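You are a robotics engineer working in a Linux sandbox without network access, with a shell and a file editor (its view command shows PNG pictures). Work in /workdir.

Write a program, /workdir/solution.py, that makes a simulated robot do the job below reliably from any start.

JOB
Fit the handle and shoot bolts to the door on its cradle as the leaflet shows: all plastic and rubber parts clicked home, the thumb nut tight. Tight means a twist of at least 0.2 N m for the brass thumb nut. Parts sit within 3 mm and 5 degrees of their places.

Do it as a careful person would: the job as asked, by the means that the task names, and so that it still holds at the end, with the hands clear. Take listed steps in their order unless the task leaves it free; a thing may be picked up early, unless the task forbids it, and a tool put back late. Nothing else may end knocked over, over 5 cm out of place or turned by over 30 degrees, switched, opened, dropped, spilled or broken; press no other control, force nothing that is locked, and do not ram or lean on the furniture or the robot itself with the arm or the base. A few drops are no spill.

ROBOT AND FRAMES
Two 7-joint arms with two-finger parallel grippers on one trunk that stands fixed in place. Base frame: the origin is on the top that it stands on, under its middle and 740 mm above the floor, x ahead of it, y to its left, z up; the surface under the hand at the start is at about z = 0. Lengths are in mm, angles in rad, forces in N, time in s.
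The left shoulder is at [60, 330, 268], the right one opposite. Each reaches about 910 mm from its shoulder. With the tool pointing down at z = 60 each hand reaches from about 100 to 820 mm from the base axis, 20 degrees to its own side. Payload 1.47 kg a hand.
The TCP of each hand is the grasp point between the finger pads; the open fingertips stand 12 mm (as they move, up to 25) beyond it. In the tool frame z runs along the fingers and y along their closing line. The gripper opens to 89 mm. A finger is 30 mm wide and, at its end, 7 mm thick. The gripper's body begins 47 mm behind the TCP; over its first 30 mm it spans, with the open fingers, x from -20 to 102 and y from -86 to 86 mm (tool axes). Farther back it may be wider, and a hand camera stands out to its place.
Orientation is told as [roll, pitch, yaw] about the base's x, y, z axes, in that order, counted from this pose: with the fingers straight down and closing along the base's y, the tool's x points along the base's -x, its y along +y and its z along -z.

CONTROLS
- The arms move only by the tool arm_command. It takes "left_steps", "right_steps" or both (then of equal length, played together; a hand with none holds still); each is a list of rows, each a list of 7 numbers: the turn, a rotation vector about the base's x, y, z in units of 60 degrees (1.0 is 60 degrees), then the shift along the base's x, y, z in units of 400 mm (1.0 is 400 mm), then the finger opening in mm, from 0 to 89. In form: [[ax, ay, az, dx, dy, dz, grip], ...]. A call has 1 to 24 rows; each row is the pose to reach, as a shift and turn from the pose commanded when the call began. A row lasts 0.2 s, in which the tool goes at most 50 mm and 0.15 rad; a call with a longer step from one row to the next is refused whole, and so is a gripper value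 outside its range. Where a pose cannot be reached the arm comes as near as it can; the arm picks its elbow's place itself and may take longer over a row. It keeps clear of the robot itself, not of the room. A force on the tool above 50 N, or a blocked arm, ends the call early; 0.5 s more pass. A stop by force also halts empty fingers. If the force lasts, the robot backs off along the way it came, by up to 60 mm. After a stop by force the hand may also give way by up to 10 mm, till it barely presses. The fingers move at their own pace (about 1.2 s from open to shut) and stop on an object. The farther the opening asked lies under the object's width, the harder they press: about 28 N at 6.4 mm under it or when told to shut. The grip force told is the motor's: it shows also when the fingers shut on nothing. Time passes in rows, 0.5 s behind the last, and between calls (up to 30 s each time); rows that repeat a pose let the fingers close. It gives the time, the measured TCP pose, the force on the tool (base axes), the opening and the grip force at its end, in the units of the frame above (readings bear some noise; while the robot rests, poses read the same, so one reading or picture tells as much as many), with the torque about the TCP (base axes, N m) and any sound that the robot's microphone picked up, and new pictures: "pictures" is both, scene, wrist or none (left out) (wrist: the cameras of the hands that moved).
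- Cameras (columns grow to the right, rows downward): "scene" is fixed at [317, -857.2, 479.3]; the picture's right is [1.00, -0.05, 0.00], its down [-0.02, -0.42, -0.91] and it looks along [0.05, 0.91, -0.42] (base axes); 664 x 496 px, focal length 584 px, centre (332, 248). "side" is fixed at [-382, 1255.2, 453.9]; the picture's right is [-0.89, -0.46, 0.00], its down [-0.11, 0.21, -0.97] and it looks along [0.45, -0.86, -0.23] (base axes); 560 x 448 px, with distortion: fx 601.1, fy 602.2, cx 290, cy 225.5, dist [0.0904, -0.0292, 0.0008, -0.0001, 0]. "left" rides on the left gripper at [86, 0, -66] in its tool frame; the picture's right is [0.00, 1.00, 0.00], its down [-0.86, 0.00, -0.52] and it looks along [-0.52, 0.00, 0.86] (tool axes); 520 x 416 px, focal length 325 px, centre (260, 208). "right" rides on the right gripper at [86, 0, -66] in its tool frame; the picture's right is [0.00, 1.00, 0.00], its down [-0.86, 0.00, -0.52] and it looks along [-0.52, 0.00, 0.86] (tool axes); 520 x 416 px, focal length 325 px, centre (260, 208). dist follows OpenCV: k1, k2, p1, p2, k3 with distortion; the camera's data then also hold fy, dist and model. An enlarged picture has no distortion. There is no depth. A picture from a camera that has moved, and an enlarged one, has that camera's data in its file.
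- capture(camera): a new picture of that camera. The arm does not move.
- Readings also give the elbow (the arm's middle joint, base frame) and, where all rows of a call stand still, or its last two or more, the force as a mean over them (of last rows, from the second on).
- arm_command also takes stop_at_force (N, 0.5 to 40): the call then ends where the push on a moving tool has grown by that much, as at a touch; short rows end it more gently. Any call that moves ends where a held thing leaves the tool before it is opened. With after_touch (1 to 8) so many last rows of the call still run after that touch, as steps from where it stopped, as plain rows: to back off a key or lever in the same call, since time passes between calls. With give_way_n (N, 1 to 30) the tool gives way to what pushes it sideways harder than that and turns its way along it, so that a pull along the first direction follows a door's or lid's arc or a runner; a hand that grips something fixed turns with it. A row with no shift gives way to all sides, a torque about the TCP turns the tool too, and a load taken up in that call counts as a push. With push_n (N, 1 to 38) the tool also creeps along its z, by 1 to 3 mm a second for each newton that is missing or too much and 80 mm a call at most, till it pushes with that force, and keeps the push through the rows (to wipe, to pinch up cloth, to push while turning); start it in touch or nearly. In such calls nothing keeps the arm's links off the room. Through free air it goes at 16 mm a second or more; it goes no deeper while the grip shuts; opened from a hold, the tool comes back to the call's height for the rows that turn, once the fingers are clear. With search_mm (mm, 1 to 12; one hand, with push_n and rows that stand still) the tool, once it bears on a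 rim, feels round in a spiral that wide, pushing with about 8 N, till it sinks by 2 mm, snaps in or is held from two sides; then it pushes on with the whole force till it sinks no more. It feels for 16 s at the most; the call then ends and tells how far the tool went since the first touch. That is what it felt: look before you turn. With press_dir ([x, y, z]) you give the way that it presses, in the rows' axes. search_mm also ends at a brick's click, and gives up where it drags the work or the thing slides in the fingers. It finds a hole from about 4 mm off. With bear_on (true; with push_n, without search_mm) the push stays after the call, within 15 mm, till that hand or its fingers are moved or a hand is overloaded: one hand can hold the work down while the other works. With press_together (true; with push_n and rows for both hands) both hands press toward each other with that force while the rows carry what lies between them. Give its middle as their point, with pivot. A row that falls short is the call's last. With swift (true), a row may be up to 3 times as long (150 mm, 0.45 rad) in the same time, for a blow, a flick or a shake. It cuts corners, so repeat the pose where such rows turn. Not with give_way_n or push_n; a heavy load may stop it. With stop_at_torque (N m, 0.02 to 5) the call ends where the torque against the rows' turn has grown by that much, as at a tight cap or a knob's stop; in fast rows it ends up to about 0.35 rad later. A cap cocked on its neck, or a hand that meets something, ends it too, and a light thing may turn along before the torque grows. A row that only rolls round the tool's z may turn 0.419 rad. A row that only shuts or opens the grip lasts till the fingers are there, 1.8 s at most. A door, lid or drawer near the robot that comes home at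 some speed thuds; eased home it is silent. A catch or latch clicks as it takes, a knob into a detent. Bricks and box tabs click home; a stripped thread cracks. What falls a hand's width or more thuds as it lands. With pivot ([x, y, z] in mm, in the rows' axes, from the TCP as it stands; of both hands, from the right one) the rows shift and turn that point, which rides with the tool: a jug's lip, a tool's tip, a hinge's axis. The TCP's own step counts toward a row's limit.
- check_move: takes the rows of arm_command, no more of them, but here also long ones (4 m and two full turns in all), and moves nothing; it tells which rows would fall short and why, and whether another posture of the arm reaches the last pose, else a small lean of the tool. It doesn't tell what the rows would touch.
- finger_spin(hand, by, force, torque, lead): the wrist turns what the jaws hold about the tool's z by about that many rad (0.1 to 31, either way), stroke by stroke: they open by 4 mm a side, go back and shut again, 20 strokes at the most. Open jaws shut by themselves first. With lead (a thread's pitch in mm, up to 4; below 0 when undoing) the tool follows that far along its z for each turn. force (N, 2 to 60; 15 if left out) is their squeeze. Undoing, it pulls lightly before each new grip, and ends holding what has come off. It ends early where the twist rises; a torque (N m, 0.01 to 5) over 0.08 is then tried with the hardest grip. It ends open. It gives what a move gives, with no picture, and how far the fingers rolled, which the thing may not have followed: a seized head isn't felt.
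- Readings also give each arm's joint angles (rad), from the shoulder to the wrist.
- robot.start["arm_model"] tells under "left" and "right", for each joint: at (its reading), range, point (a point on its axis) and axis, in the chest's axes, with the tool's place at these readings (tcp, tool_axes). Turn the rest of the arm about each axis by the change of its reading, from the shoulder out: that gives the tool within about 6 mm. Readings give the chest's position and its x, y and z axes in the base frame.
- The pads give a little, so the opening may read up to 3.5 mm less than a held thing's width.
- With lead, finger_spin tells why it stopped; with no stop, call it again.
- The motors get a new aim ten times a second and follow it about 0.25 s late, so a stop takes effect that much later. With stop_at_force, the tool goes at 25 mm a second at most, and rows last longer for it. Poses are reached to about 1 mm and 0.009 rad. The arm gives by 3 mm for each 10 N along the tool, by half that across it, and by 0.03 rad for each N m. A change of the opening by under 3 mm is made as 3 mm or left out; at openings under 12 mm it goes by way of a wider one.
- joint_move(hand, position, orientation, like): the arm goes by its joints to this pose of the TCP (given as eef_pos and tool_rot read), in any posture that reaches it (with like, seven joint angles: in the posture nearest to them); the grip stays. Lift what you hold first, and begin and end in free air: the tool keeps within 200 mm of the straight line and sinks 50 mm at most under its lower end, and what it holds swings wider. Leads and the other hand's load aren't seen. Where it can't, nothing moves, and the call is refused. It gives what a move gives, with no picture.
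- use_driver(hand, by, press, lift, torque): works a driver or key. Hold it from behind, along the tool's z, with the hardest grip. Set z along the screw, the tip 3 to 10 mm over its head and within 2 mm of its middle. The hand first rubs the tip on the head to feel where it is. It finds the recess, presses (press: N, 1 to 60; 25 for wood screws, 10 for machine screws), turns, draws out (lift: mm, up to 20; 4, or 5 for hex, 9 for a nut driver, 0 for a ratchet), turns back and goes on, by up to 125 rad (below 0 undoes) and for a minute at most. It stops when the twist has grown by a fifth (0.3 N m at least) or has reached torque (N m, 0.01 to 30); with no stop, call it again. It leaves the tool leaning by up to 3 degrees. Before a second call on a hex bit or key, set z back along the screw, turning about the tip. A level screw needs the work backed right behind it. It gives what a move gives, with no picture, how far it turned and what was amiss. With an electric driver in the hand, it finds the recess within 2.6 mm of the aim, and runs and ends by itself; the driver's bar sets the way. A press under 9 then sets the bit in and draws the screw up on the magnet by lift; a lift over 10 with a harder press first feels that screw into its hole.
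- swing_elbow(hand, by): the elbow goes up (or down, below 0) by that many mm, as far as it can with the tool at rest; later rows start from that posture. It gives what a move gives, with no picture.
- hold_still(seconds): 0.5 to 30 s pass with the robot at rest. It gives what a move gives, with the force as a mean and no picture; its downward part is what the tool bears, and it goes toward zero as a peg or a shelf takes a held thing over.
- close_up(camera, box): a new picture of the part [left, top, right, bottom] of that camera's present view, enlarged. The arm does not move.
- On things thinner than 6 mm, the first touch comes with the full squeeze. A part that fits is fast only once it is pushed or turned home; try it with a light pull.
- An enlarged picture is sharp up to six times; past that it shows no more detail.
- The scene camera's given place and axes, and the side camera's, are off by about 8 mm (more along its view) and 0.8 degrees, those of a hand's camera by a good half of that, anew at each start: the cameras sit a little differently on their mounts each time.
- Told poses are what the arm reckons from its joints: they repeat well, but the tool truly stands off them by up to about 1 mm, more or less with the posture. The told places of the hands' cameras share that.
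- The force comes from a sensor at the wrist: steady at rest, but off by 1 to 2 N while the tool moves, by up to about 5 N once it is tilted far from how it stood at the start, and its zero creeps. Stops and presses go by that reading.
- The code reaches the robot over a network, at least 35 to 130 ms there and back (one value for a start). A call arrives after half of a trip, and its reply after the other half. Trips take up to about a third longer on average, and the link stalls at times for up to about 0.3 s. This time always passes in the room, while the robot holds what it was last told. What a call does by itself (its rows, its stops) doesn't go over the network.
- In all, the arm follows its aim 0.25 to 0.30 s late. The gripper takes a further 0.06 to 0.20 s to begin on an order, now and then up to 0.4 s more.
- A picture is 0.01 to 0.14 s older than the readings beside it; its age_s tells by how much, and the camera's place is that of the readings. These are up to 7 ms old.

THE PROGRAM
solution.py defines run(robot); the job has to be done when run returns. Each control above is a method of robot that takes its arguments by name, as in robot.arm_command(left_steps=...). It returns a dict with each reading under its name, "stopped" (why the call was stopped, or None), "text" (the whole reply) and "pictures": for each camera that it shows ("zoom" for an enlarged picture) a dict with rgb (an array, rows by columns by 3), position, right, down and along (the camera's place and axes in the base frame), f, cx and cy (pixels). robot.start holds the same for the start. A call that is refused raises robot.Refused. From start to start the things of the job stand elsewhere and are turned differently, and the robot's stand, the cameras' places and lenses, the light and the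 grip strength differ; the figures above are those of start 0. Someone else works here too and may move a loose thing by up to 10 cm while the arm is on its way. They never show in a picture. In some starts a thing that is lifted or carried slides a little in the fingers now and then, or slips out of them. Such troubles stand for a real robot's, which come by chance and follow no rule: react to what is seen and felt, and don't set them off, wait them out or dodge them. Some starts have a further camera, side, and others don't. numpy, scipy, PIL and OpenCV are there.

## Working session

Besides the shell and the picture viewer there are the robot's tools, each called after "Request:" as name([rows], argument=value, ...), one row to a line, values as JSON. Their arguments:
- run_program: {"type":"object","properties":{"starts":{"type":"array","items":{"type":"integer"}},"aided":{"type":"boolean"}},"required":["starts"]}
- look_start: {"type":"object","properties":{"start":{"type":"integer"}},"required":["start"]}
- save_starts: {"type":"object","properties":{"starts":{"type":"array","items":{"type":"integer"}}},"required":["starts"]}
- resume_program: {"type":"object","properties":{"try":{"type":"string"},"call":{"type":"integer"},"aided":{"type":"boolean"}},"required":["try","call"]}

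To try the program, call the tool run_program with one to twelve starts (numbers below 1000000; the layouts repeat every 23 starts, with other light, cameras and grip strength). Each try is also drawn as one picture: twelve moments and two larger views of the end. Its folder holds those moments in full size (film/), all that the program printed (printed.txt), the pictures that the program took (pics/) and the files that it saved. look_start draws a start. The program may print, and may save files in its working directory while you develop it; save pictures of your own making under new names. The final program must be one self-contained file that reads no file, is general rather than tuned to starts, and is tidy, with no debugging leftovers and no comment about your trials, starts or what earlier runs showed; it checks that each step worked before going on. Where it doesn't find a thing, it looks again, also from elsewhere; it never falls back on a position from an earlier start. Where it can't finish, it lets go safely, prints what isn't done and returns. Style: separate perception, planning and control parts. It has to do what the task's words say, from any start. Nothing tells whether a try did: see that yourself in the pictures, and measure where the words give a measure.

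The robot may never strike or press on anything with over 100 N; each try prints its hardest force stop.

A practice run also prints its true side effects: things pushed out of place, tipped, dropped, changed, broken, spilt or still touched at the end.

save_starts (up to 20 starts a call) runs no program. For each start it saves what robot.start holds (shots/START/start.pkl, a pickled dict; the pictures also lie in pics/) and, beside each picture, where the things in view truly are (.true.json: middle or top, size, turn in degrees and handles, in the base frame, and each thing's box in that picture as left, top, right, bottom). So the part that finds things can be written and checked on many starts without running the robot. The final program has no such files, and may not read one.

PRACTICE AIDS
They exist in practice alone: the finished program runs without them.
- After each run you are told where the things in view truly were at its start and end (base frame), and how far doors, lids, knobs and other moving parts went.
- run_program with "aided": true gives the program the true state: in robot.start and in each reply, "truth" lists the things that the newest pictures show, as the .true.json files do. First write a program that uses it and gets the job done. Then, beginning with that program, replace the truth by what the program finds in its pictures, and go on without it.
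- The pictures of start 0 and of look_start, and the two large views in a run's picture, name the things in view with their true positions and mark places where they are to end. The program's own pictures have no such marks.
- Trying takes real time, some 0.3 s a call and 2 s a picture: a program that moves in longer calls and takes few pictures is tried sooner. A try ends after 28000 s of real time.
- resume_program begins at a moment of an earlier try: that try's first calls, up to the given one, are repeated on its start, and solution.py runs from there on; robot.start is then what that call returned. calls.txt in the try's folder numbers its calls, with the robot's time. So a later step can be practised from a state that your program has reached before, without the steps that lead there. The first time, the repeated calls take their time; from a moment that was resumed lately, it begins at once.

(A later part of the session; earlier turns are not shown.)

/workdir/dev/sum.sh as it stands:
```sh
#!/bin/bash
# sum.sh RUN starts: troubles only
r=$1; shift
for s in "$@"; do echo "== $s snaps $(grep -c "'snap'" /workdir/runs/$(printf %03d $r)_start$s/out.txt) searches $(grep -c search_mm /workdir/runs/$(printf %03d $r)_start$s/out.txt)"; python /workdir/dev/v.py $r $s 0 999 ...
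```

Request:
run_program(starts=[40,41,42,46,47,48])

```text
start 40: the program ran to its end; ended at 1216 s after 715 calls; force stops 0; side effects: none; picture: runs/040_start40/film.png
truly, at the start (base frame, mm): door handle middle [490.0, 415.0, 43.0], turned -70.0 degrees; loft door panel middle [459.0, 128.0, 13.0], turned -90.0 degrees; bolt crank middle [313.0, 501.0, 8.0], turned 6.0 degrees; shoot bolt middle [267.0, 427.0, 19.0], turned -1.0 degrees; shoot bolt middle [267.0, 381.0, 19.0], turned -1.0 degrees; spindle washer middle [410.0, -136.0, 23.0], turned -90.0 degrees; spindle bush middle [340.0, -92.0, 7.0], turned -18.0 degrees; push-on clip middle [293.0, -101.0, 6.0], turned -127.0 degrees; door buffer middle [487.0, -154.0, 8.0], turned 73.0 degrees; push-on clip middle [505.0, -81.0, 6.0], turned 10.0 degrees; door buffer middle [152.0, -34.0, 8.0], turned -35.0 degrees; bolt guide middle [316.0, -298.0, 7.0], turned -57.0 degrees; bolt guide middle [480.0, -280.0, 7.0], turned 134.0 degrees; bolt guide middle [32.0, -126.0, 7.0], turned 16.0 degrees; bolt guide middle [121.0, -215.0, 7.0], turned -88.0 degrees; brass thumb nut middle [320.0, 18.0, 19.0], turned -147.0 degrees
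truly, at the end (base frame, mm): door handle middle [260.0, 94.0, 55.0], turned -90.0 degrees; loft door panel middle [279.0, 125.0, 65.0], turned -90.0 degrees; bolt crank middle [260.0, 125.0, 74.0], turned -91.0 degrees; shoot bolt middle [240.0, 220.0, 72.0], turned 90.0 degrees; shoot bolt middle [280.0, 31.0, 72.0], turned -90.0 degrees; spindle washer middle [261.0, 126.0, 83.0], turned -90.0 degrees; spindle bush middle [260.0, 125.0, 59.0], turned 31.0 degrees; push-on clip middle [280.0, 125.0, 80.0], turned -34.0 degrees; door buffer middle [322.0, 275.0, 69.0], turned -43.0 degrees; push-on clip middle [240.0, 126.0, 80.0], turned 42.0 degrees; door buffer middle [321.0, -25.0, 69.0], turned -42.0 degrees; bolt guide middle [280.0, 55.0, 73.0], turned 90.0 degrees; bolt guide middle [241.0, 265.0, 73.0], turned 90.0 degrees; bolt guide middle [240.0, 195.0, 73.0], turned -90.0 degrees; bolt guide middle [280.0, -15.0, 73.0], turned -90.0 degrees; brass thumb nut middle [260.0, 125.0, 91.0], turned 167.0 degrees

END calls 715 sim 1216.1 real 1414 cpu 111

start 41: the program ran to its end; ended at 1379 s after 773 calls; force stops 0; side effects: none; picture: runs/040_start41/film.png
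truly, at the start (base frame, mm): door handle middle [483.0, -38.0, 43.0], turned 163.0 degrees; loft door panel middle [454.0, -375.0, 13.0], turned -90.0 degrees; bolt crank middle [462.0, -121.0, 8.0], turned 72.0 degrees; shoot bolt middle [306.0, -67.0, 19.0], turned -14.0 degrees; shoot bolt middle [295.0, -112.0, 19.0], turned -14.0 degrees; spindle washer middle [426.0, -654.0, 23.0], turned -89.0 degrees; spindle bush middle [63.0, -760.0, 7.0], turned -81.0 degrees; push-on clip middle [243.0, -789.0, 20.0], turned 59.0 degrees; door buffer middle [556.0, -717.0, 8.0], turned -86.0 degrees; push-on clip middle [107.0, -585.0, 6.0], turned 127.0 degrees; door buffer middle [246.0, -870.0, 8.0], turned 31.0 degrees; bolt guide middle [158.0, -545.0, 7.0], turned -112.0 degrees; bolt guide middle [456.0, -592.0, 7.0], turned -1.0 degrees; bolt guide middle [126.0, -460.0, 7.0], turned 41.0 degrees; bolt guide middle [47.0, -663.0, 7.0], turned 15.0 degrees; brass thumb nut middle [237.0, -476.0, 19.0], turned 89.0 degrees
truly, at the end (base frame, mm): door handle middle [260.0, -406.0, 55.0], turned -90.0 degrees; loft door panel middle [279.0, -374.0, 65.0], turned -90.0 degrees; bolt crank middle [260.0, -375.0, 74.0], turned 90.0 degrees; shoot bolt middle [241.0, -270.0, 72.0], turned -90.0 degrees; shoot bolt middle [280.0, -469.0, 72.0], turned -90.0 degrees; spindle washer middle [260.0, -375.0, 83.0], turned -29.0 degrees; spindle bush middle [260.0, -374.0, 59.0], turned 53.0 degrees; push-on clip middle [240.0, -374.0, 80.0], turned -8.0 degrees; door buffer middle [556.0, -717.0, 8.0], turned -86.0 degrees; push-on clip middle [280.0, -375.0, 80.0], turned 157.0 degrees; door buffer middle [321.0, -524.0, 69.0], turned 24.0 degrees; bolt guide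 middle [280.0, -514.0, 73.0], turned -90.0 degrees; bolt guide middle [280.0, -444.0, 73.0], turned -91.0 degrees; bolt guide middle [240.0, -234.0, 73.0], turned -90.0 degrees; bolt guide middle [240.0, -304.0, 73.0], turned -90.0 degrees; brass thumb nut middle [260.0, -375.0, 91.0], turned -19.0 degrees

END calls 773 sim 1378.5 real 1684 cpu 162

start 42: the program ran to its end; ended at 504 s after 351 calls; force stops 0; side effects: none; picture: runs/040_start42/film.png
truly, at the start (base frame, mm): door handle middle [568.0, 458.0, 43.0], turned -180.0 degrees; loft door panel middle [439.0, 151.0, 13.0], turned -88.0 degrees; bolt crank middle [206.0, 462.0, 8.0], turned 8.0 degrees; shoot bolt middle [398.0, 447.0, 19.0], turned -7.0 degrees; shoot bolt middle [393.0, 401.0, 19.0], turned -7.0 degrees; spindle washer middle [453.0, -151.0, 23.0], turned -89.0 degrees; spindle bush middle [416.0, -95.0, 7.0], turned -88.0 degrees; push-on clip middle [302.0, 13.0, 18.0], turned -8.0 degrees; door buffer middle [150.0, -117.0, 8.0], turned 161.0 degrees; push-on clip middle [419.0, -331.0, 6.0], turned -83.0 degrees; door buffer middle [495.0, -69.0, 8.0], turned 89.0 degrees; bolt guide middle [164.0, 126.0, 7.0], turned 158.0 degrees; bolt guide middle [531.0, -255.0, 7.0], turned 160.0 degrees; bolt guide middle [90.0, 87.0, 7.0], turned 31.0 degrees; bolt guide middle [46.0, -92.0, 7.0], turned 162.0 degrees; brass thumb nut middle [309.0, -325.0, 7.0], turned 170.0 degrees
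truly, at the end (base frame, mm): door handle middle [260.0, 93.0, 55.0], turned -90.0 degrees; loft door panel middle [279.0, 125.0, 65.0], turned -90.0 degrees; bolt crank middle [206.0, 462.0, 8.0], turned 8.0 degrees; shoot bolt middle [398.0, 447.0, 19.0], turned -7.0 degrees; shoot bolt middle [393.0, 401.0, 19.0], turned -7.0 degrees; spindle washer middle [453.0, -151.0, 23.0], turned -89.0 degrees; spindle bush middle [416.0, -95.0, 7.0], turned -88.0 degrees; push-on clip middle [137.0, -39.0, 6.0], turned -68.0 degrees; door buffer middle [150.0, -117.0, 8.0], turned 161.0 degrees; push-on clip middle [419.0, -331.0, 6.0], turned -83.0 degrees; door buffer middle [495.0, -69.0, 8.0], turned 89.0 degrees; bolt guide middle [164.0, 126.0, 7.0], turned 158.0 degrees; bolt guide middle [531.0, -255.0, 7.0], turned 160.0 degrees; bolt guide middle [90.0, 87.0, 7.0], turned 31.0 degrees; bolt guide middle [46.0, -92.0, 7.0], turned 162.0 degrees; brass thumb nut middle [309.0, -325.0, 7.0], turned 170.0 degrees

END calls 351 sim 503.6 real 566 cpu 71

start 46: the program ran to its end; ended at 1122 s after 625 calls; force stops 0; side effects: none; picture: runs/040_start46/film.png
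truly, at the start (base frame, mm): door handle middle [325.0, 511.0, 43.0], turned 21.0 degrees; loft door panel middle [448.0, 110.0, 13.0], turned -90.0 degrees; bolt crank middle [226.0, 416.0, 8.0], turned -103.0 degrees; shoot bolt middle [394.0, 435.0, 19.0], turned 0.0 degrees; shoot bolt middle [394.0, 389.0, 19.0], turned 0.0 degrees; spindle washer middle [394.0, -122.0, 23.0], turned -90.0 degrees; spindle bush middle [458.0, -162.0, 7.0], turned 166.0 degrees; push-on clip middle [297.0, -106.0, 20.0], turned 164.0 degrees; door buffer middle [116.0, 16.0, 8.0], turned 140.0 degrees; push-on clip middle [294.0, -357.0, 6.0], turned -27.0 degrees; door buffer middle [616.0, -235.0, 8.0], turned 57.0 degrees; bolt guide middle [224.0, -319.0, 7.0], turned -156.0 degrees; bolt guide middle [81.0, -98.0, 7.0], turned -98.0 degrees; bolt guide middle [424.0, -320.0, 7.0], turned -133.0 degrees; bolt guide middle [382.0, -269.0, 7.0], turned -118.0 degrees; brass thumb nut middle [457.0, -234.0, 7.0], turned 94.0 degrees
truly, at the end (base frame, mm): loft door panel middle [279.0, 125.0, 65.0], turned -90.0 degrees; bolt crank middle [260.0, 125.0, 74.0], turned -91.0 degrees; shoot bolt middle [241.0, 220.0, 72.0], turned 90.0 degrees; shoot bolt middle [281.0, 30.0, 72.0], turned -90.0 degrees; spindle washer middle [261.0, 124.0, 83.0], turned -92.0 degrees; spindle bush middle [260.0, 125.0, 59.0], turned -151.0 degrees; push-on clip middle [280.0, 124.0, 80.0], turned -122.0 degrees; door buffer middle [321.0, 275.0, 69.0], turned -128.0 degrees; push-on clip middle [240.0, 125.0, 80.0], turned 6.0 degrees; door buffer middle [322.0, -25.0, 69.0], turned 64.0 degrees; bolt guide middle [280.0, 55.0, 73.0], turned 90.0 degrees; bolt guide middle [240.0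, 194.0, 73.0], turned 90.0 degrees; bolt guide middle [281.0, -15.0, 73.0], turned -91.0 degrees; bolt guide middle [240.0, 264.0, 73.0], turned 90.0 degrees; brass thumb nut middle [260.0, 125.0, 91.0], turned -178.0 degrees; round die middle [243.0, 764.0, 39.0], turned -90.0 degrees

END calls 625 sim 1121.6 real 1384 cpu 102

start 47: the program ran to its end; ended at 1242 s after 693 calls; force stops 0; side effects: none; picture: runs/040_start47/film.png
truly, at the start (base frame, mm): door handle middle [381.0, 114.0, 43.0], turned 117.0 degrees; loft door panel middle [445.0, -166.0, 13.0], turned -89.0 degrees; bolt crank middle [297.0, 222.0, 8.0], turned -99.0 degrees; shoot bolt middle [187.0, 131.0, 19.0], turned 20.0 degrees; shoot bolt middle [203.0, 88.0, 19.0], turned 20.0 degrees; spindle washer middle [410.0, -436.0, 23.0], turned -90.0 degrees; spindle bush middle [177.0, -627.0, 7.0], turned 162.0 degrees; push-on clip middle [502.0, -420.0, 6.0], turned 119.0 degrees; door buffer middle [104.0, -541.0, 8.0], turned 37.0 degrees; push-on clip middle [470.0, -384.0, 6.0], turned 123.0 degrees; door buffer middle [160.0, -541.0, 8.0], turned -117.0 degrees; bolt guide middle [143.0, -156.0, 7.0], turned 171.0 degrees; bolt guide middle [339.0, -395.0, 7.0], turned 78.0 degrees; bolt guide middle [168.0, -372.0, 7.0], turned -162.0 degrees; bolt guide middle [463.0, -571.0, 7.0], turned -167.0 degrees; brass thumb nut middle [529.0, -506.0, 7.0], turned 156.0 degrees
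truly, at the end (base frame, mm): door handle middle [260.0, -207.0, 55.0], turned -90.0 degrees; loft door panel middle [279.0, -175.0, 65.0], turned -90.0 degrees; bolt crank middle [260.0, -175.0, 74.0], turned -91.0 degrees; shoot bolt middle [240.0, -80.0, 72.0], turned 90.0 degrees; shoot bolt middle [280.0, -270.0, 72.0], turned -90.0 degrees; spindle washer middle [261.0, -175.0, 83.0], turned -90.0 degrees; spindle bush middle [260.0, -175.0, 59.0], turned 155.0 degrees; push-on clip middle [240.0, -175.0, 80.0], turned 152.0 degrees; door buffer middle [322.0, -26.0, 69.0], turned 170.0 degrees; push-on clip middle [280.0, -176.0, 80.0], turned -162.0 degrees; door buffer middle [321.0, -326.0, 69.0], turned -65.0 degrees; bolt guide middle [240.0, -105.0, 73.0], turned 90.0 degrees; bolt guide middle [280.0, -315.0, 73.0], turned 91.0 degrees; bolt guide middle [240.0, -35.0, 73.0], turned -90.0 degrees; bolt guide middle [280.0, -245.0, 73.0], turned -90.0 degrees; brass thumb nut middle [260.0, -175.0, 91.0], turned 168.0 degrees

END calls 693 sim 1241.5 real 1513 cpu 140

start 48: the program ran to its end; ended at 1117 s after 631 calls; force stops 0; side effects: none; picture: runs/040_start48/film.png
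truly, at the start (base frame, mm): door handle middle [543.0, 363.0, 43.0], turned -163.0 degrees; loft door panel middle [444.0, 34.0, 13.0], turned -91.0 degrees; bolt crank middle [129.0, 45.0, 8.0], turned -171.0 degrees; shoot bolt middle [283.0, 308.0, 19.0], turned -1.0 degrees; shoot bolt middle [282.0, 262.0, 19.0], turned -1.0 degrees; spindle washer middle [432.0, -238.0, 23.0], turned -93.0 degrees; spindle bush middle [508.0, -320.0, 7.0], turned -103.0 degrees; push-on clip middle [172.0, -275.0, 6.0], turned -169.0 degrees; door buffer middle [577.0, -259.0, 8.0], turned 154.0 degrees; push-on clip middle [326.0, -457.0, 6.0], turned -100.0 degrees; door buffer middle [154.0, -100.0, 8.0], turned -167.0 degrees; bolt guide middle [101.0, -63.0, 7.0], turned 167.0 degrees; bolt guide middle [426.0, -459.0, 7.0], turned 70.0 degrees; bolt guide middle [104.0, -144.0, 7.0], turned 97.0 degrees; bolt guide middle [179.0, -5.0, 7.0], turned -12.0 degrees; brass thumb nut middle [502.0, -258.0, 7.0], turned 110.0 degrees
truly, at the end (base frame, mm): door handle middle [260.0, -6.0, 55.0], turned -91.0 degrees; loft door panel middle [279.0, 25.0, 65.0], turned -90.0 degrees; bolt crank middle [260.0, 25.0, 74.0], turned -90.0 degrees; shoot bolt middle [240.0, 120.0, 72.0], turned 90.0 degrees; shoot bolt middle [280.0, -69.0, 72.0], turned -90.0 degrees; spindle washer middle [260.0, 25.0, 83.0], turned 26.0 degrees; spindle bush middle [260.0, 25.0, 59.0], turned -45.0 degrees; push-on clip middle [280.0, 25.0, 80.0], turned 160.0 degrees; door buffer middle [322.0, -125.0, 69.0], turned 95.0 degrees; push-on clip middle [240.0, 25.0, 80.0], turned 8.0 degrees; door buffer middle [321.0, 175.0, 69.0], turned -151.0 degrees; bolt guide middle [240.0,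 95.0, 73.0], turned -90.0 degrees; bolt guide middle [280.0, -45.0, 73.0], turned -90.0 degrees; bolt guide middle [240.0, 165.0, 73.0], turned -90.0 degrees; bolt guide middle [281.0, -115.0, 73.0], turned 90.0 degrees; brass thumb nut middle [260.0, 25.0, 91.0], turned 167.0 degrees

END calls 631 sim 1116.8 real 1303 cpu 115
```

```bash
cd /workdir; bash dev/sum.sh 40 41 42; cat runs/040_start41/printed.txt | tail -30
```

```text
== 41 snaps 8 searches 4
143   < inspect False 1.0s
151   < inspect False 1.4s
183 the fingers don't hold the handle as they should
418 the fingers don't hold the shoot bolt as they should
471 the left arm was stopped: row 16 (row 16: the arm would meet the other arm; short by 6.0 mm and 0.052 rad)
473 == make_room shoot bolt@[212.8 -43.3 7.0 y-13.9 t0.1] (B[239.6 -375.5 70.2 y90.7 t0.0])
629 == make_room shoot bolt@[541.6 -65.0 -9.6 y59.9 t5.8] (B[279.6 -375.6 70.2 y-90.4 t0.0])
629   < shove None 0.9s
629   < shove False 0.9s
629 no way was found to take the shoot bolt
654 == make_room shoot bolt@[542.7 -61.1 -0.4 y60.1 t6.6] (B[279.6 -375.6 70.2 y-90.4 t0.0])
654   < shove (right [523.7 20.9 25.4 y-90.0 t180.0] [20.0, 0.0, 0.0] False) 2.8s
680 == make_room shoot bolt@[542.1 -61.7 -0.5 y60.1 t4.2] (B[279.6 -375.6 70.2 y-90.4 t0.0])
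680   < shove (right [523.2 20.2 25.3 y-90.0 t180.0] [20.0, 0.0, 0.0] False) 14.5s
715 == make_room shoot bolt@[542.6 -61.7 -0.3 y60.2 t3.7] (B[279.6 -375.6 70.2 y-90.4 t0.0])
715   < shove (right [538.9 -67.6 30.0 y-0.0 t180.0] [20.0, 0.0, 0.0] True) 6.9s
1091   < inspect False 1.0s
1312 the thumb nut resists 0.27 N m, -0.0 mm above its seat
     40 1370 no camera can be brought to see [ 705. -962.    8.]
1370 fitting a buffer failed again and again
1378 NOT DONE: click the buffers home
== 42 snaps 0 searches 0
388 the fingers met something on their way to the door
489 laying the door on the cradle failed again and again
504 NOT DONE: lay the door on the cradle; click the bush home; put the crank on the spindle; put the shoot bolts on their pins; click the clips home; 

END calls 773 sim 1378.5 real 1684 cpu 162
```

```bash
cd /workdir && bash dev/sum.sh 40 40 46 47 48
```

```text
== 40 snaps 9 searches 2
#299 t439.6 arm_c {'push_n': 25, 'give_way_n': 2} r 233.8,127.8,109.0 -0.012,0.014,3.139 F-2.8,-2.6,25.0 g0.0/22  {'heard': 'snap, pop'}
1048 the thumb nut resists 0.27 N m, 0.0 mm above its seat
== 46 snaps 9 searches 4
#247 t398.3 arm_c {'push_n': 25, 'give_way_n': 2} r 234.3,126.1,108.9 -0.012,0.012,3.14 F-2.2,-1.2,24.1 g0.0/22  {'heard': 'snap, pop'}
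965 the thumb nut resists 0.29 N m, 0.3 mm above its seat
== 47 snaps 9 searches 2
#275 t435.9 joint  r 528.1,-299.8,150.3 0.005,0.009,2.459 F-0.2,-0.2,0.1 g0.0/23 stopped (right hand): the held thing left the tool {'heard': 'thud'}
437 the right arm was stopped: stopped (right hand): the held thing left the tool; the commanded pose is now the measured one
441   < inspect False 3.7s
545 == make_room guide@[338.4 -399.9 7.0 y-11.7 t90.0] (B[239.5 -35.0 70.2 y-0.0 t0.0] B[279.5 -245.0 70.2 y-0.0 t0.0] B[279
550 == make_room guide@[338.5 -399.7 7.0 y-11.7 t90.1] (B[239.5 -35.0 70.2 y-0.0 t0.0] B[279.5 -245.0 70.2 y-0.0 t0.0] B[279
550   < shove (right [309.8 -400.0 34.1 y-90.0 t154.8] [90.0, 0.0, 0.0] False) 2.0s
1094 the thumb nut resists 0.27 N m, -0.1 mm above its seat
== 48 snaps 9 searches 1
931 the thumb nut resists 0.32 N m, -0.1 mm above its seat
```

```bash
cd /workdir && python dev/v.py 40 42 200 510 1 | cut -c1-220 | head -120
```

```text
  > find_door Fit([433.5 149.8 -2.1 y2.1 t0.5] s0.85 n597) f070
  > best_fit Fit([433.5 149.7 -2.1 y2.1 t0.6] s0.85 n597) f071
201 == carry_door [273.2 123.1 52.0 y-0.1 t0.0] [433.5 149.7 -2.1 y2.1 t0.6]
  > fit Fit([433.8 148.5 -2.1 y1.8 t0.6] s0.45 n280) f072
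  > fit Fit([433.9 150.4 -2.4 y2.1 t0.6] s0.68 n285) f073
  > fit Fit([274.8 124.9 113.0 y-0.1 t0.7] s0.47 n327) f074 f075
#143 t225.2 arm_c {saf: 8} l 277.8,300.7,86.9 0.009,-0.173,3.131 F-4.4,4.9,2.3 g2.0/24 r 271.8,-57.4,87.8 -0.014,-0.007,-0.009 F1.1,-3.7,1.0 g2.0/25 STOP 14 (left hand): F
#144 t226.3 arm_c {saf: 8} l 277.8,300.7,86.9 0.009,-0.175,3.131 F-4.1,5.1,2.9 g2.0/25 r 271.8,-57.4,87.8 -0.012,-0.007,-0.009 F0.4,-3.7,1.5 g2.0/24 STOP 2 (left hand): F
  > find_door Fit([275.1 119.3 3.2 y-0.0 t0.2] s0.18 n648) f076
  > best_fit Fit([272.1 120.8 53.6 y0.2 t1.5] s0.84 n655) f077
236 == carry_door [273.2 123.1 52.0 y-0.1 t0.0] [433.5 149.7 -2.1 y2.1 t0.6]
  > fit Fit([272.1 119.5 53.6 y-0.1 t1.5] s0.42 n277) f078
  > fit Fit([272.2 121.9 53.2 y0.3 t1.5] s0.64 n286) f079
  > fit Fit([273.8 122.4 113.9 y-0.4 t0.3] s0.48 n320) f080 f081
  > find_door Fit([276.2 116.4 2.9 y-0.1 t0.2] s0.19 n647) f082
  > best_fit Fit([272.9 123.8 49.8 y0.6 t0.6] s0.83 n658) f083
268 == carry_door [273.2 123.1 52.0 y-0.1 t0.0] [433.5 149.7 -2.1 y2.1 t0.6]
  > fit Fit([273.5 122.6 49.9 y0.4 t0.6] s0.43 n278) f084
  > fit Fit([273.1 124.8 49.5 y0.6 t0.6] s0.57 n286) f085
  > fit Fit([273.6 122.5 112.8 y-0.0 t0.7] s0.44 n322) f086 f087
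#193 t291.3 arm_c {saf: 8} l 277.6,304.0,86.3 0.004,-0.171,3.136 F-2.6,1.1,-1.2 g2.0/24 r 273.9,-54.2,87.4 -0.007,-0.007,-0.005 F3.4,-2.2,-2.5 g2.0/24 STOP 14 (left hand): F
#194 t292.3 arm_c {saf: 8} l 277.8,304.0,86.1 0.002,-0.171,3.134 F-4.3,1.3,0.9 g2.0/25 r 273.9,-54.1,86.1 -0.007,-0.009,-0.007 F3.2,-2.7,-1.8 g2.0/24 STOP 2 (left hand): F
  > find_door Fit([272.7 121.3 4.4 y-0.4 t0.2] s0.20 n659) f088
  > best_fit Fit([272.4 124.1 50.0 y0.6 t0.7] s0.82 n660) f089
304 == carry_door [273.2 123.1 52.0 y-0.1 t0.0] [433.5 149.7 -2.1 y2.1 t0.6]
  > fit Fit([272.7 122.9 50.0 y0.4 t0.7] s0.43 n277) f090
  > fit Fit([272.5 125.1 49.8 y0.6 t0.7] s0.58 n281) f091
  > fit Fit([272.9 122.2 112.9 y-0.1 t0.6] s0.42 n327) f092 f093
#220 t326.9 arm_c {saf: 8} l 278.5,303.7,86.2 -0.002,-0.169,3.137 F-3.5,4.5,0.3 g2.0/25 r 273.7,-54.7,85.5 -0.002,-0.007,-0.007 F0.9,-3.1,-2.3 g2.0/25 STOP 14 (left hand): F
#221 t327.9 arm_c {saf: 8} l 278.5,303.6,86.0 -0.006,-0.171,3.136 F-2.8,4.7,-0.2 g2.0/25 r 273.8,-54.5,84.3 -0.002,-0.009,-0.007 F1.0,-2.9,-2.0 g2.0/25 STOP 2 (left hand): F
  > find_door Fit([275.6 117.1 2.2 y0.1 t0.1] s0.19 n646) f094
  > best_fit Fit([273.0 124.4 50.0 y0.4 t0.5] s0.83 n658) f095
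340 == carry_door [273.2 123.1 52.0 y-0.1 t0.0] [433.5 149.7 -2.1 y2.1 t0.6]
  > fit Fit([273.1 123.1 50.2 y0.2 t0.5] s0.44 n277) f096
  > fit Fit([273.2 125.3 49.8 y0.4 t0.5] s0.54 n284) f097
  > fit Fit([274.2 124.4 112.8 y-0.2 t0.9] s0.49 n326) f098 f099
#247 t362.3 arm_c {saf: 8} l 275.9,301.3,85.1 0.014,-0.171,3.133 F-1.0,4.4,1.1 g2.0/24 r 272.5,-57.0,88.5 -0.016,-0.004,-0.005 F-0.2,-2.7,1.6 g2.0/25 STOP 14 (right hand): F
#248 t363.4 arm_c {saf: 8} l 275.9,301.4,85.1 0.012,-0.171,3.133 F-2.1,5.2,2.0 g2.0/24 r 272.6,-56.8,88.4 -0.018,-0.006,-0.005 F-0.9,-0.6,1.5 g2.0/25 STOP 2 (left hand): F
  > find_door Fit([271.2 112.6 1.9 y-2.4 t0.1] s0.17 n643) f100
  > best_fit Fit([271.6 121.0 53.7 y0.3 t1.6] s0.84 n655) f101
373 == carry_door [273.2 123.1 52.0 y-0.1 t0.0] [433.5 149.7 -2.1 y2.1 t0.6]
  > fit Fit([272.0 120.2 53.7 y0.1 t1.6] s0.42 n277) f102
  > fit Fit([271.5 121.9 53.5 y0.3 t1.6] s0.52 n286) f103
#264 t386.1 arm_c {saf: 6} l 275.5,300.6,81.3 0.03,-0.18,-3.141 F-0.5,0.5,0.6 g18.0/0 r 272.9,-56.6,88.9 -0.026,0.014,0.005 F-0.1,0.2,0.2 g18.0/0 STOP 13 (left hand): F
388 the fingers met something on their way to the door
  > find_door Fit([272.7 111.8 2.1 y-2.8 t0.1] s0.16 n643) f104
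  > best_fit Fit([271.4 121.2 53.7 y0.3 t1.7] s0.85 n652) f105
397 == carry_door [273.2 123.1 52.0 y-0.1 t0.0] [433.5 149.7 -2.1 y2.1 t0.6]
  > fit Fit([271.6 120.0 53.7 y0.1 t1.7] s0.41 n276) f106
  > fit Fit([271.8 122.0 53.4 y0.3 t1.6] s0.60 n285) f107
  > fit Fit([274.3 122.1 113.8 y-0.5 t0.6] s0.48 n321) f108 f109
  > find_door Fit([281.6 117.0 2.0 y0.7 t0.1] s0.17 n642) f110
  > best_fit Fit([273.8 124.0 50.0 y0.6 t0.5] s0.83 n658) f111
430 == carry_door [273.2 123.1 52.0 y-0.1 t0.0] [433.5 149.7 -2.1 y2.1 t0.6]
  > fit Fit([273.9 122.9 50.1 y0.4 t0.5] s0.44 n277) f112
  > fit Fit([273.8 124.8 49.8 y0.6 t0.5] s0.51 n284) f113
  > fit Fit([273.6 122.5 112.9 y-0.1 t0.8] s0.44 n322) f114 f115
#315 t451.4 arm_c {saf: 8} l 277.3,303.4,85.6 0.009,-0.169,3.136 F-1.1,1.7,-2.3 g2.0/25 r 273.6,-55.0,87.3 -0.005,-0.014,-0.005 F3.5,-1.3,-3.5 g2.0/25 STOP 14 (left hand): F
#316 t452.4 arm_c {saf: 8} l 276.8,303.5,85.1 0.007,-0.169,3.138 F-1.5,1.3,-0.3 g2.0/25 r 273.6,-54.7,85.7 -0.008,-0.014,-0.005 F3.1,-1.9,-2.6 g2.0/24 STOP 2 (left hand): F
  > find_door Fit([276.3 119.3 6.2 y-0.2 t0.2] s0.19 n648) f116
  > best_fit Fit([273.0 123.6 49.9 y0.4 t0.6] s0.83 n659) f117
462 == carry_door [273.2 123.1 52.0 y-0.1 t0.0] [433.5 149.7 -2.1 y2.1 t0.6]
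  > fit Fit([273.1 122.4 50.0 y0.2 t0.6] s0.44 n277) f118
  > fit Fit([273.2 124.5 49.6 y0.4 t0.6] s0.60 n282) f119
  > fit Fit([273.3 122.6 113.2 y-0.0 t0.7] s0.42 n327) f120 f121
#340 t484.5 arm_c {saf: 8} l 277.9,304.2,86.1 0.005,-0.173,3.137 F-2.7,5.5,1.0 g2.0/24 r 274.1,-54.0,87.2 -0.007,-0.007,-0.007 F3.1,-3.0,-2.2 g2.0/25 STOP 14 (left hand): F
#341 t485.6 arm_c {saf: 8} l 277.8,304.2,85.7 0.007,-0.175,3.136 F-1.4,4.4,-0.5 g2.0/24 r 273.9,-54.0,86.5 -0.005,-0.011,-0.005 F3.2,-2.1,-2.4 g2.0/25 STOP 2 (left hand): F
489 laying the door on the cradle failed again and again
504 NOT DONE: lay the door on the cradle; click the bush home; put the crank on the spindle; put the shoot bolts on their pins; click the clips home; click the guides home; put the washer on; tighten the thumb nut; click
```

View /workdir/runs/040_start42/film.png

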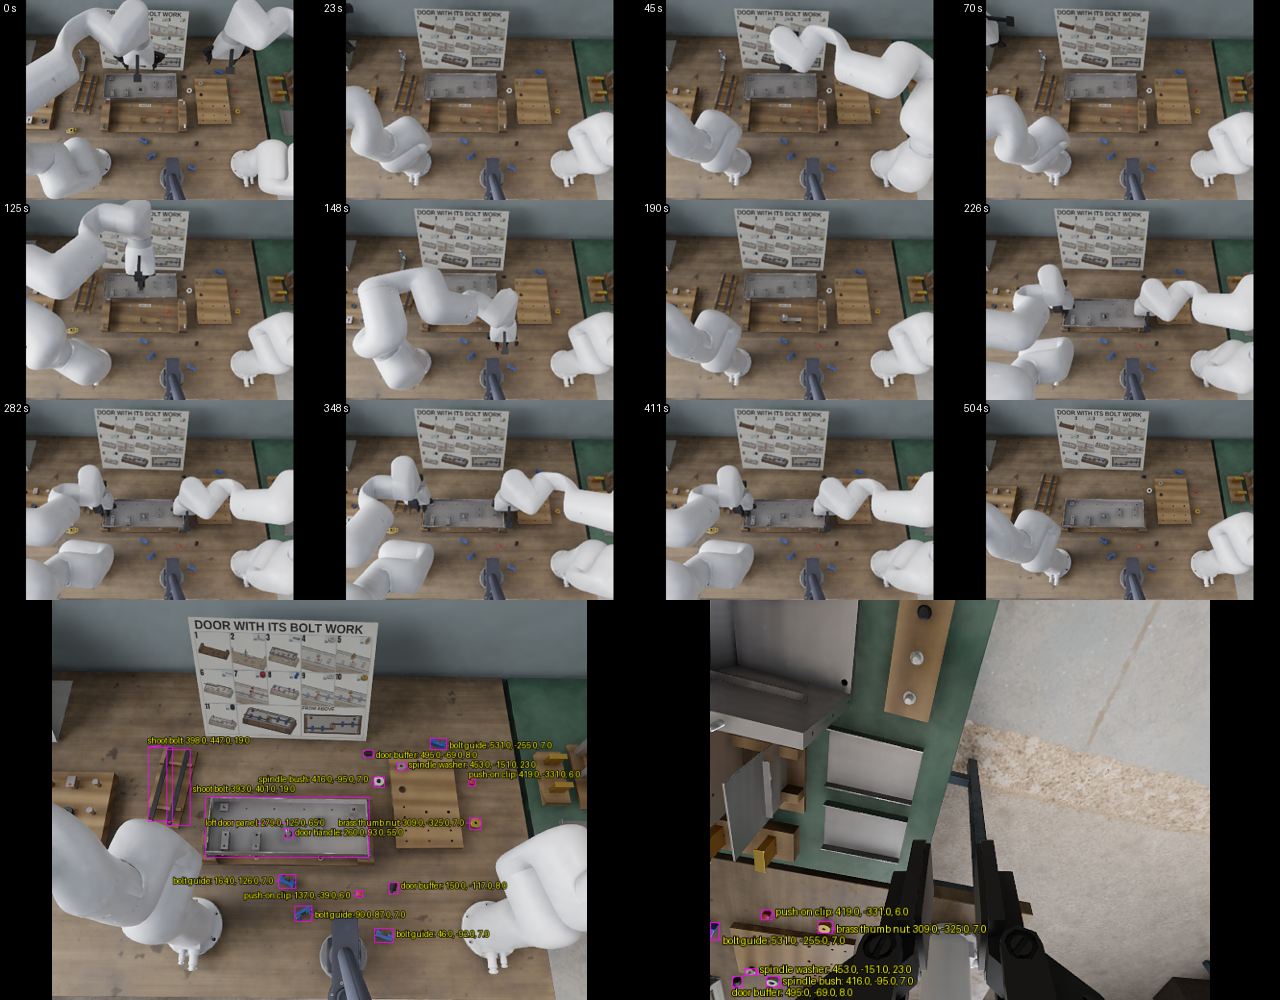

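```bash
cd /workdir && for d in runs/0{27,28,29,30,31,33,37,39,40}_start*; do [ -f $d/out.txt ] || continue; echo -n "$(basename $d): "; awk '/done: put the handle/{f=1} /done: lay the door/{f=0} f&&/> best_fit/{print}' $d/out.txt | sed 's/.*Fit(\[//; s/\] s/ s/; s/ n[0-9]*).*//' | head -4 | tr '\n' '|'; echo; done; python dev/v.py 40 42 0 200 1 | cut -c1-250 | grep -v "^  scan" | head -50
```

```text
027_start1: 441.0 -163.8 -1.3 y1.6 t0.4 s0.71|275.6 -175.6 55.1 y0.3 t1.1 s0.84|274.9 -174.5 52.0 y0.3 t0.2 s0.81|
027_start4: 441.0 -355.7 0.3 y1.7 t0.4 s0.74|274.9 -374.1 51.1 y-0.1 t0.3 s0.68|
028_start10: 451.2 -332.6 -0.3 y0.7 t0.2 s0.84|274.8 -373.4 51.5 y0.1 t0.1 s0.80|
028_start2: 439.0 33.9 -0.3 y-1.2 t0.3 s0.78|274.4 26.3 52.0 y0.5 t0.2 s0.81|
028_start6: 445.1 24.7 1.3 y1.8 t1.1 s0.62|275.0 25.4 51.8 y0.4 t0.6 s0.31|279.7 21.5 51.9 y0.6 t0.7 s0.30|276.8 24.6 61.1 y0.6 t0.7 s0.35|
028_start7: 438.9 143.2 1.8 y1.0 t0.4 s0.76|275.1 126.1 51.6 y-0.2 t0.0 s0.78|
029_start12: 449.4 124.5 -0.0 y-0.1 t0.4 s0.81|448.6 124.5 0.0 y-0.0 t0.5 s0.81|449.1 120.6 0.0 y-0.1 t0.5 s0.77|274.8 125.7 52.6 y0.4 t0.3 s0.73|
029_start13: 442.8 -175.0 0.1 y2.7 t0.4 s0.86|274.6 -172.3 55.2 y0.1 t1.0 s0.79|274.4 -176.0 52.0 y0.2 t0.2 s0.80|
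029_start15: 446.3 115.2 -0.3 y-0.8 t0.1 s0.86|446.4 115.2 -0.3 y-0.9 t0.2 s0.85|274.8 125.5 51.8 y0.2 t0.2 s0.82|
029_start6: 
030_start16: 450.6 -364.9 -0.1 y0.2 t0.3 s0.80|274.9 -374.5 51.7 y0.2 t0.1 s0.75|
030_start17: 454.9 128.4 0.2 y-0.6 t0.4 s0.83|274.6 125.7 52.4 y-0.2 t0.2 s0.81|
030_start3: 440.4 76.7 -1.1 y-1.1 t0.2 s0.69|273.7 75.9 52.1 y0.3 t0.4 s0.73|
030_start5: 449.5 -348.1 0.2 y-1.0 t0.6 s0.84|271.7 -375.1 52.4 y0.3 t0.5 s0.81|
030_start6: 444.0 24.8 0.4 y1.4 t0.8 s0.71|273.0 24.7 51.9 y0.3 t0.1 s0.76|
030_start8: 448.5 -407.3 0.1 y2.9 t0.4 s0.84|274.2 -374.4 52.2 y0.1 t0.3 s0.81|
031_start11: 
031_start14: 448.3 64.1 -0.2 y2.1 t0.4 s0.82|275.4 25.7 51.5 y-0.3 t0.5 s0.77|
031_start18: 449.0 -373.8 -0.4 y-0.0 t0.4 s0.74|273.2 -375.7 54.7 y-0.1 t0.9 s0.80|273.6 -374.0 51.2 y0.0 t0.2 s0.77|
031_start19: 435.9 151.8 -0.2 y1.9 t0.4 s0.81|274.0 126.8 51.9 y-0.2 t0.4 s0.78|
031_start23: 444.1 109.0 -0.4 y0.2 t0.3 s0.89|272.5 125.6 52.0 y-0.0 t0.4 s0.77|
031_start9: 446.3 -93.2 -0.8 y2.8 t0.5 s0.62|273.5 -73.5 52.2 y-0.4 t1.1 s0.65|
033_start11: 453.8 -43.8 -0.3 y1.8 t0.1 s0.82|275.3 -74.5 52.0 y0.0 t0.2 s0.84|
033_start24: 440.8 -164.2 0.1 y1.6 t0.3 s0.78|274.6 -172.9 52.5 y0.3 t0.5 s0.85|
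033_start25: 440.9 33.4 0.1 y-1.3 t0.2 s0.87|273.4 24.5 52.5 y-0.1 t0.3 s0.71|
033_start27: 441.8 -356.3 0.1 y1.4 t0.3 s0.84|275.2 -373.9 51.9 y-0.1 t0.1 s0.81|
033_start29: 445.4 23.9 0.4 y1.0 t0.1 s0.73|446.9 21.2 0.7 y0.5 t0.5 s0.77|275.2 25.2 51.9 y-0.0 t0.3 s0.76|
033_start32: 445.9 -93.1 -1.1 y2.6 t1.1 s0.64|274.4 -75.1 52.2 y0.1 t0.3 s0.85|
037_start26: 440.4 75.3 -1.2 y-1.5 t0.6 s0.58|275.0 74.2 51.7 y0.2 t0.4 s0.72|
037_start28: 450.4 -349.2 -0.1 y-2.1 t0.4 s0.82|274.9 -376.5 51.9 y-0.5 t0.3 s0.78|
037_start29: 444.8 23.7 -0.1 y1.4 t0.6 s0.79|275.1 25.7 51.7 y-0.3 t0.3 s0.75|
037_start30: 438.7 142.0 0.0 y0.3 t0.6 s0.85|273.5 126.7 52.7 y0.2 t0.3 s0.81|
037_start31: 448.9 -407.9 -0.3 y2.7 t0.6 s0.77|275.3 -374.5 51.6 y-0.3 t0.3 s0.71|
037_start33: 451.1 -332.3 -0.9 y0.8 t0.5 s0.70|332.1 -360.5 0.2 y-0.5 t0.5 s0.15|336.6 -364.8 112.7 y-0.1 t0.5 s0.15|330.2 -360.7 0.2 y0.5 t0.3 s0.15|
039_start34: 453.2 -44.3 -0.4 y1.5 t0.3 s0.78|274.5 -74.9 51.5 y-0.2 t0.2 s0.80|
039_start35: 448.1 125.5 0.2 y-0.2 t0.3 s0.81|274.3 126.8 52.0 y-0.1 t0.2 s0.75|
039_start36: 443.5 -174.1 -0.7 y2.8 t0.4 s0.71|273.6 -175.0 52.0 y0.2 t0.6 s0.78|
039_start37: 448.0 65.2 -0.1 y1.9 t0.3 s0.81|274.8 23.3 51.9 y-0.1 t0.6 s0.81|
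039_start38: 446.2 113.7 -0.2 y-1.0 t0.4 s0.81|273.9 124.1 52.1 y-0.4 t0.3 s0.72|
039_start39: 449.9 -366.1 -0.3 y-0.4 t0.3 s0.88|273.5 -376.5 54.8 y-0.1 t1.2 s0.83|273.8 -375.3 51.5 y-0.4 t0.4 s0.77|
040_start40: 454.3 127.9 -0.7 y-0.4 t0.3 s0.75|274.5 122.5 54.5 y-0.0 t1.0 s0.76|273.9 123.3 51.5 y-0.0 t0.2 s0.75|
040_start41: 448.4 -375.2 0.4 y-0.0 t0.8 s0.71|273.0 -377.0 54.7 y0.1 t1.3 s0.65|272.7 -374.9 52.1 y0.0 t0.7 s0.69|
040_start42: 433.5 149.7 -2.1 y2.1 t0.6 s0.85|272.1 120.8 53.6 y0.2 t1.5 s0.84|272.9 123.8 49.8 y0.6 t0.6 s0.83|272.4 124.1 50.0 y0.6 t0.7 s0.82|
040_start46: 443.4 110.0 -0.2 y0.1 t0.5 s0.87|274.3 126.2 52.3 y-0.5 t0.4 s0.79|
040_start47: 441.3 -166.0 0.2 y1.1 t0.4 s0.79|272.8 -175.6 52.3 y-0.1 t0.4 s0.68|
040_start48: 439.8 33.6 0.4 y-1.2 t0.3 s0.84|275.0 26.4 52.2 y-0.0 t0.2 s0.82|
  > find_door Fit([431.6 135.6 -3.8 y1.6 t0.3] s0.29 n577) f001
  > find_door Fit([436.1 145.2 7.4 y1.6 t0.4] s0.80 n720) f002
28 == calibrate right [436.1 145.2 7.4 y1.6 t0.4]
  > find_door Fit([433.8 136.9 -2.7 y2.8 t0.1] s0.28 n658) f003
  > find_door Fit([431.6 151.3 -9.6 y1.3 t0.7] s0.52 n667) f004
  > find_door Fit([438.6 157.4 -10.6 y2.1 t0.5] s0.58 n557) f005
  > find_door Fit([431.4 140.5 -12.0 y1.4 t0.4] s0.74 n474) f006
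  > find_door Fit([435.2 149.5 -2.1 y2.5 t0.9] s0.44 n721) f007
  > fit Fit([434.7 149.7 -0.3 y1.9 t0.0] s0.65 n663) f008
  > fit Fit([434.1 149.2 -0.1 y2.1 t0.0] s0.49 n604) f009
  > fit Fit([433.5 148.9 -1.1 y1.9 t0.0] s0.51 n495) f010
  > fit Fit([433.8 148.8 -0.2 y2.0 t0.0] s0.52 n722) f011
  > fit Fit([434.3 149.9 -0.5 y1.9 t0.0] s0.70 n662) f012
  > fit Fit([434.5 150.0 -0.3 y1.9 t0.0] s0.57 n604) f013
  > fit Fit([433.8 148.9 -0.9 y1.9 t0.1] s0.54 n493) f014
  > fit Fit([434.0 149.2 -0.0 y2.0 t0.0] s0.52 n722) f015
  > fit Fit([434.3 150.1 -0.6 y1.9 t0.0] s0.75 n661) f016
  > fit Fit([434.5 150.5 -0.5 y1.8 t0.0] s0.63 n607) f017
  > fit Fit([434.1 149.0 -0.9 y1.8 t0.1] s0.59 n493) f018
  > fit Fit([434.1 149.5 0.0 y1.9 t0.0] s0.53 n722) f019
  > fit Fit([434.3 150.1 -0.6 y2.0 t0.1] s0.78 n661) f020
  > fit Fit([434.3 150.5 -0.5 y1.9 t0.0] s0.66 n606) f021
  > fit Fit([434.2 149.2 -1.0 y1.8 t0.1] s0.65 n493) f022
  > fit Fit([434.2 149.7 0.0 y1.9 t0.1] s0.54 n722) f023
55   mount [-0.26 -0.17 -0.61] [  4.22  -2.37 -13.78] [434.1 149.9 0.0 y2.0 t0.0] spread 0.66
55   < calibrate [434.1 149.9 0.0 y2.0 t0.0] 2.0s
63 == calibrate left [434.1 149.9 0.0 y2.0 t0.0]
  > find_door Fit([436.7 145.9 7.1 y1.5 t0.4] s0.73 n712) f024
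  > find_door Fit([435.1 153.9 8.0 y1.5 t0.7] s0.67 n744) f025
  > find_door Fit([429.9 150.4 6.6 y1.5 t0.2] s0.64 n605) f026
  > find_door Fit([437.1 143.1 5.2 y1.6 t0.2] s0.66 n715) f027
  > fit Fit([434.9 149.5 -0.2 y1.6 t0.0] s0.73 n719) f028
  > fit Fit([434.8 149.7 0.4 y1.6 t0.0] s0.66 n743) f029
  > fit Fit([434.9 149.3 -0.0 y1.6 t0.0] s0.69 n579) f030
  > fit Fit([434.5 149.1 -0.3 y1.6 t0.0] s0.65 n710) f031
  > fit Fit([434.9 149.5 -0.2 y1.5 t0.0] s0.73 n719) f032
  > fit Fit([434.9 149.7 0.4 y1.5 t0.0] s0.66 n744) f033
  > fit Fit([435.0 149.3 -0.0 y1.5 t0.0] s0.69 n579) f034
  > fit Fit([434.5 149.1 -0.2 y1.6 t0.0] s0.65 n710) f035
  > fit Fit([434.9 149.5 -0.2 y1.5 t0.0] s0.72 n720) f036
  > fit Fit([434.9 149.7 0.3 y1.5 t0.0] s0.66 n744) f037
  > fit Fit([435.0 149.3 -0.0 y1.5 t0.0] s0.69 n578) f038
  > fit Fit([434.5 149.1 -0.2 y1.6 t0.0] s0.66 n710) f039
  > fit Fit([434.9 149.5 -0.2 y1.5 t0.0] s0.72 n722) f040
  > fit Fit([434.9 149.7 0.3 y1.5 t0.0] s0.66 n744) f041
  > fit Fit([435.0 149.2 -0.0 y1.5 t0.0] s0.69 n578) f042
  > fit Fit([434.6 149.2 -0.2 y1.6 t0.0] s0.66 n710) f043
86   mount [0.12 0.02 0.04] [ 3.82 -0.03  7.58] [434.9 149.4 0.0 y1.5 t0.0] spread 0.39
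86   < calibrate [434.9 149.4 0.0 y1.5 t0.0] 2.0s
  > best_fit Fit([273.2 123.1 0.0 y-0.1 t0.0] s0.47 n4455) f044 f045
```

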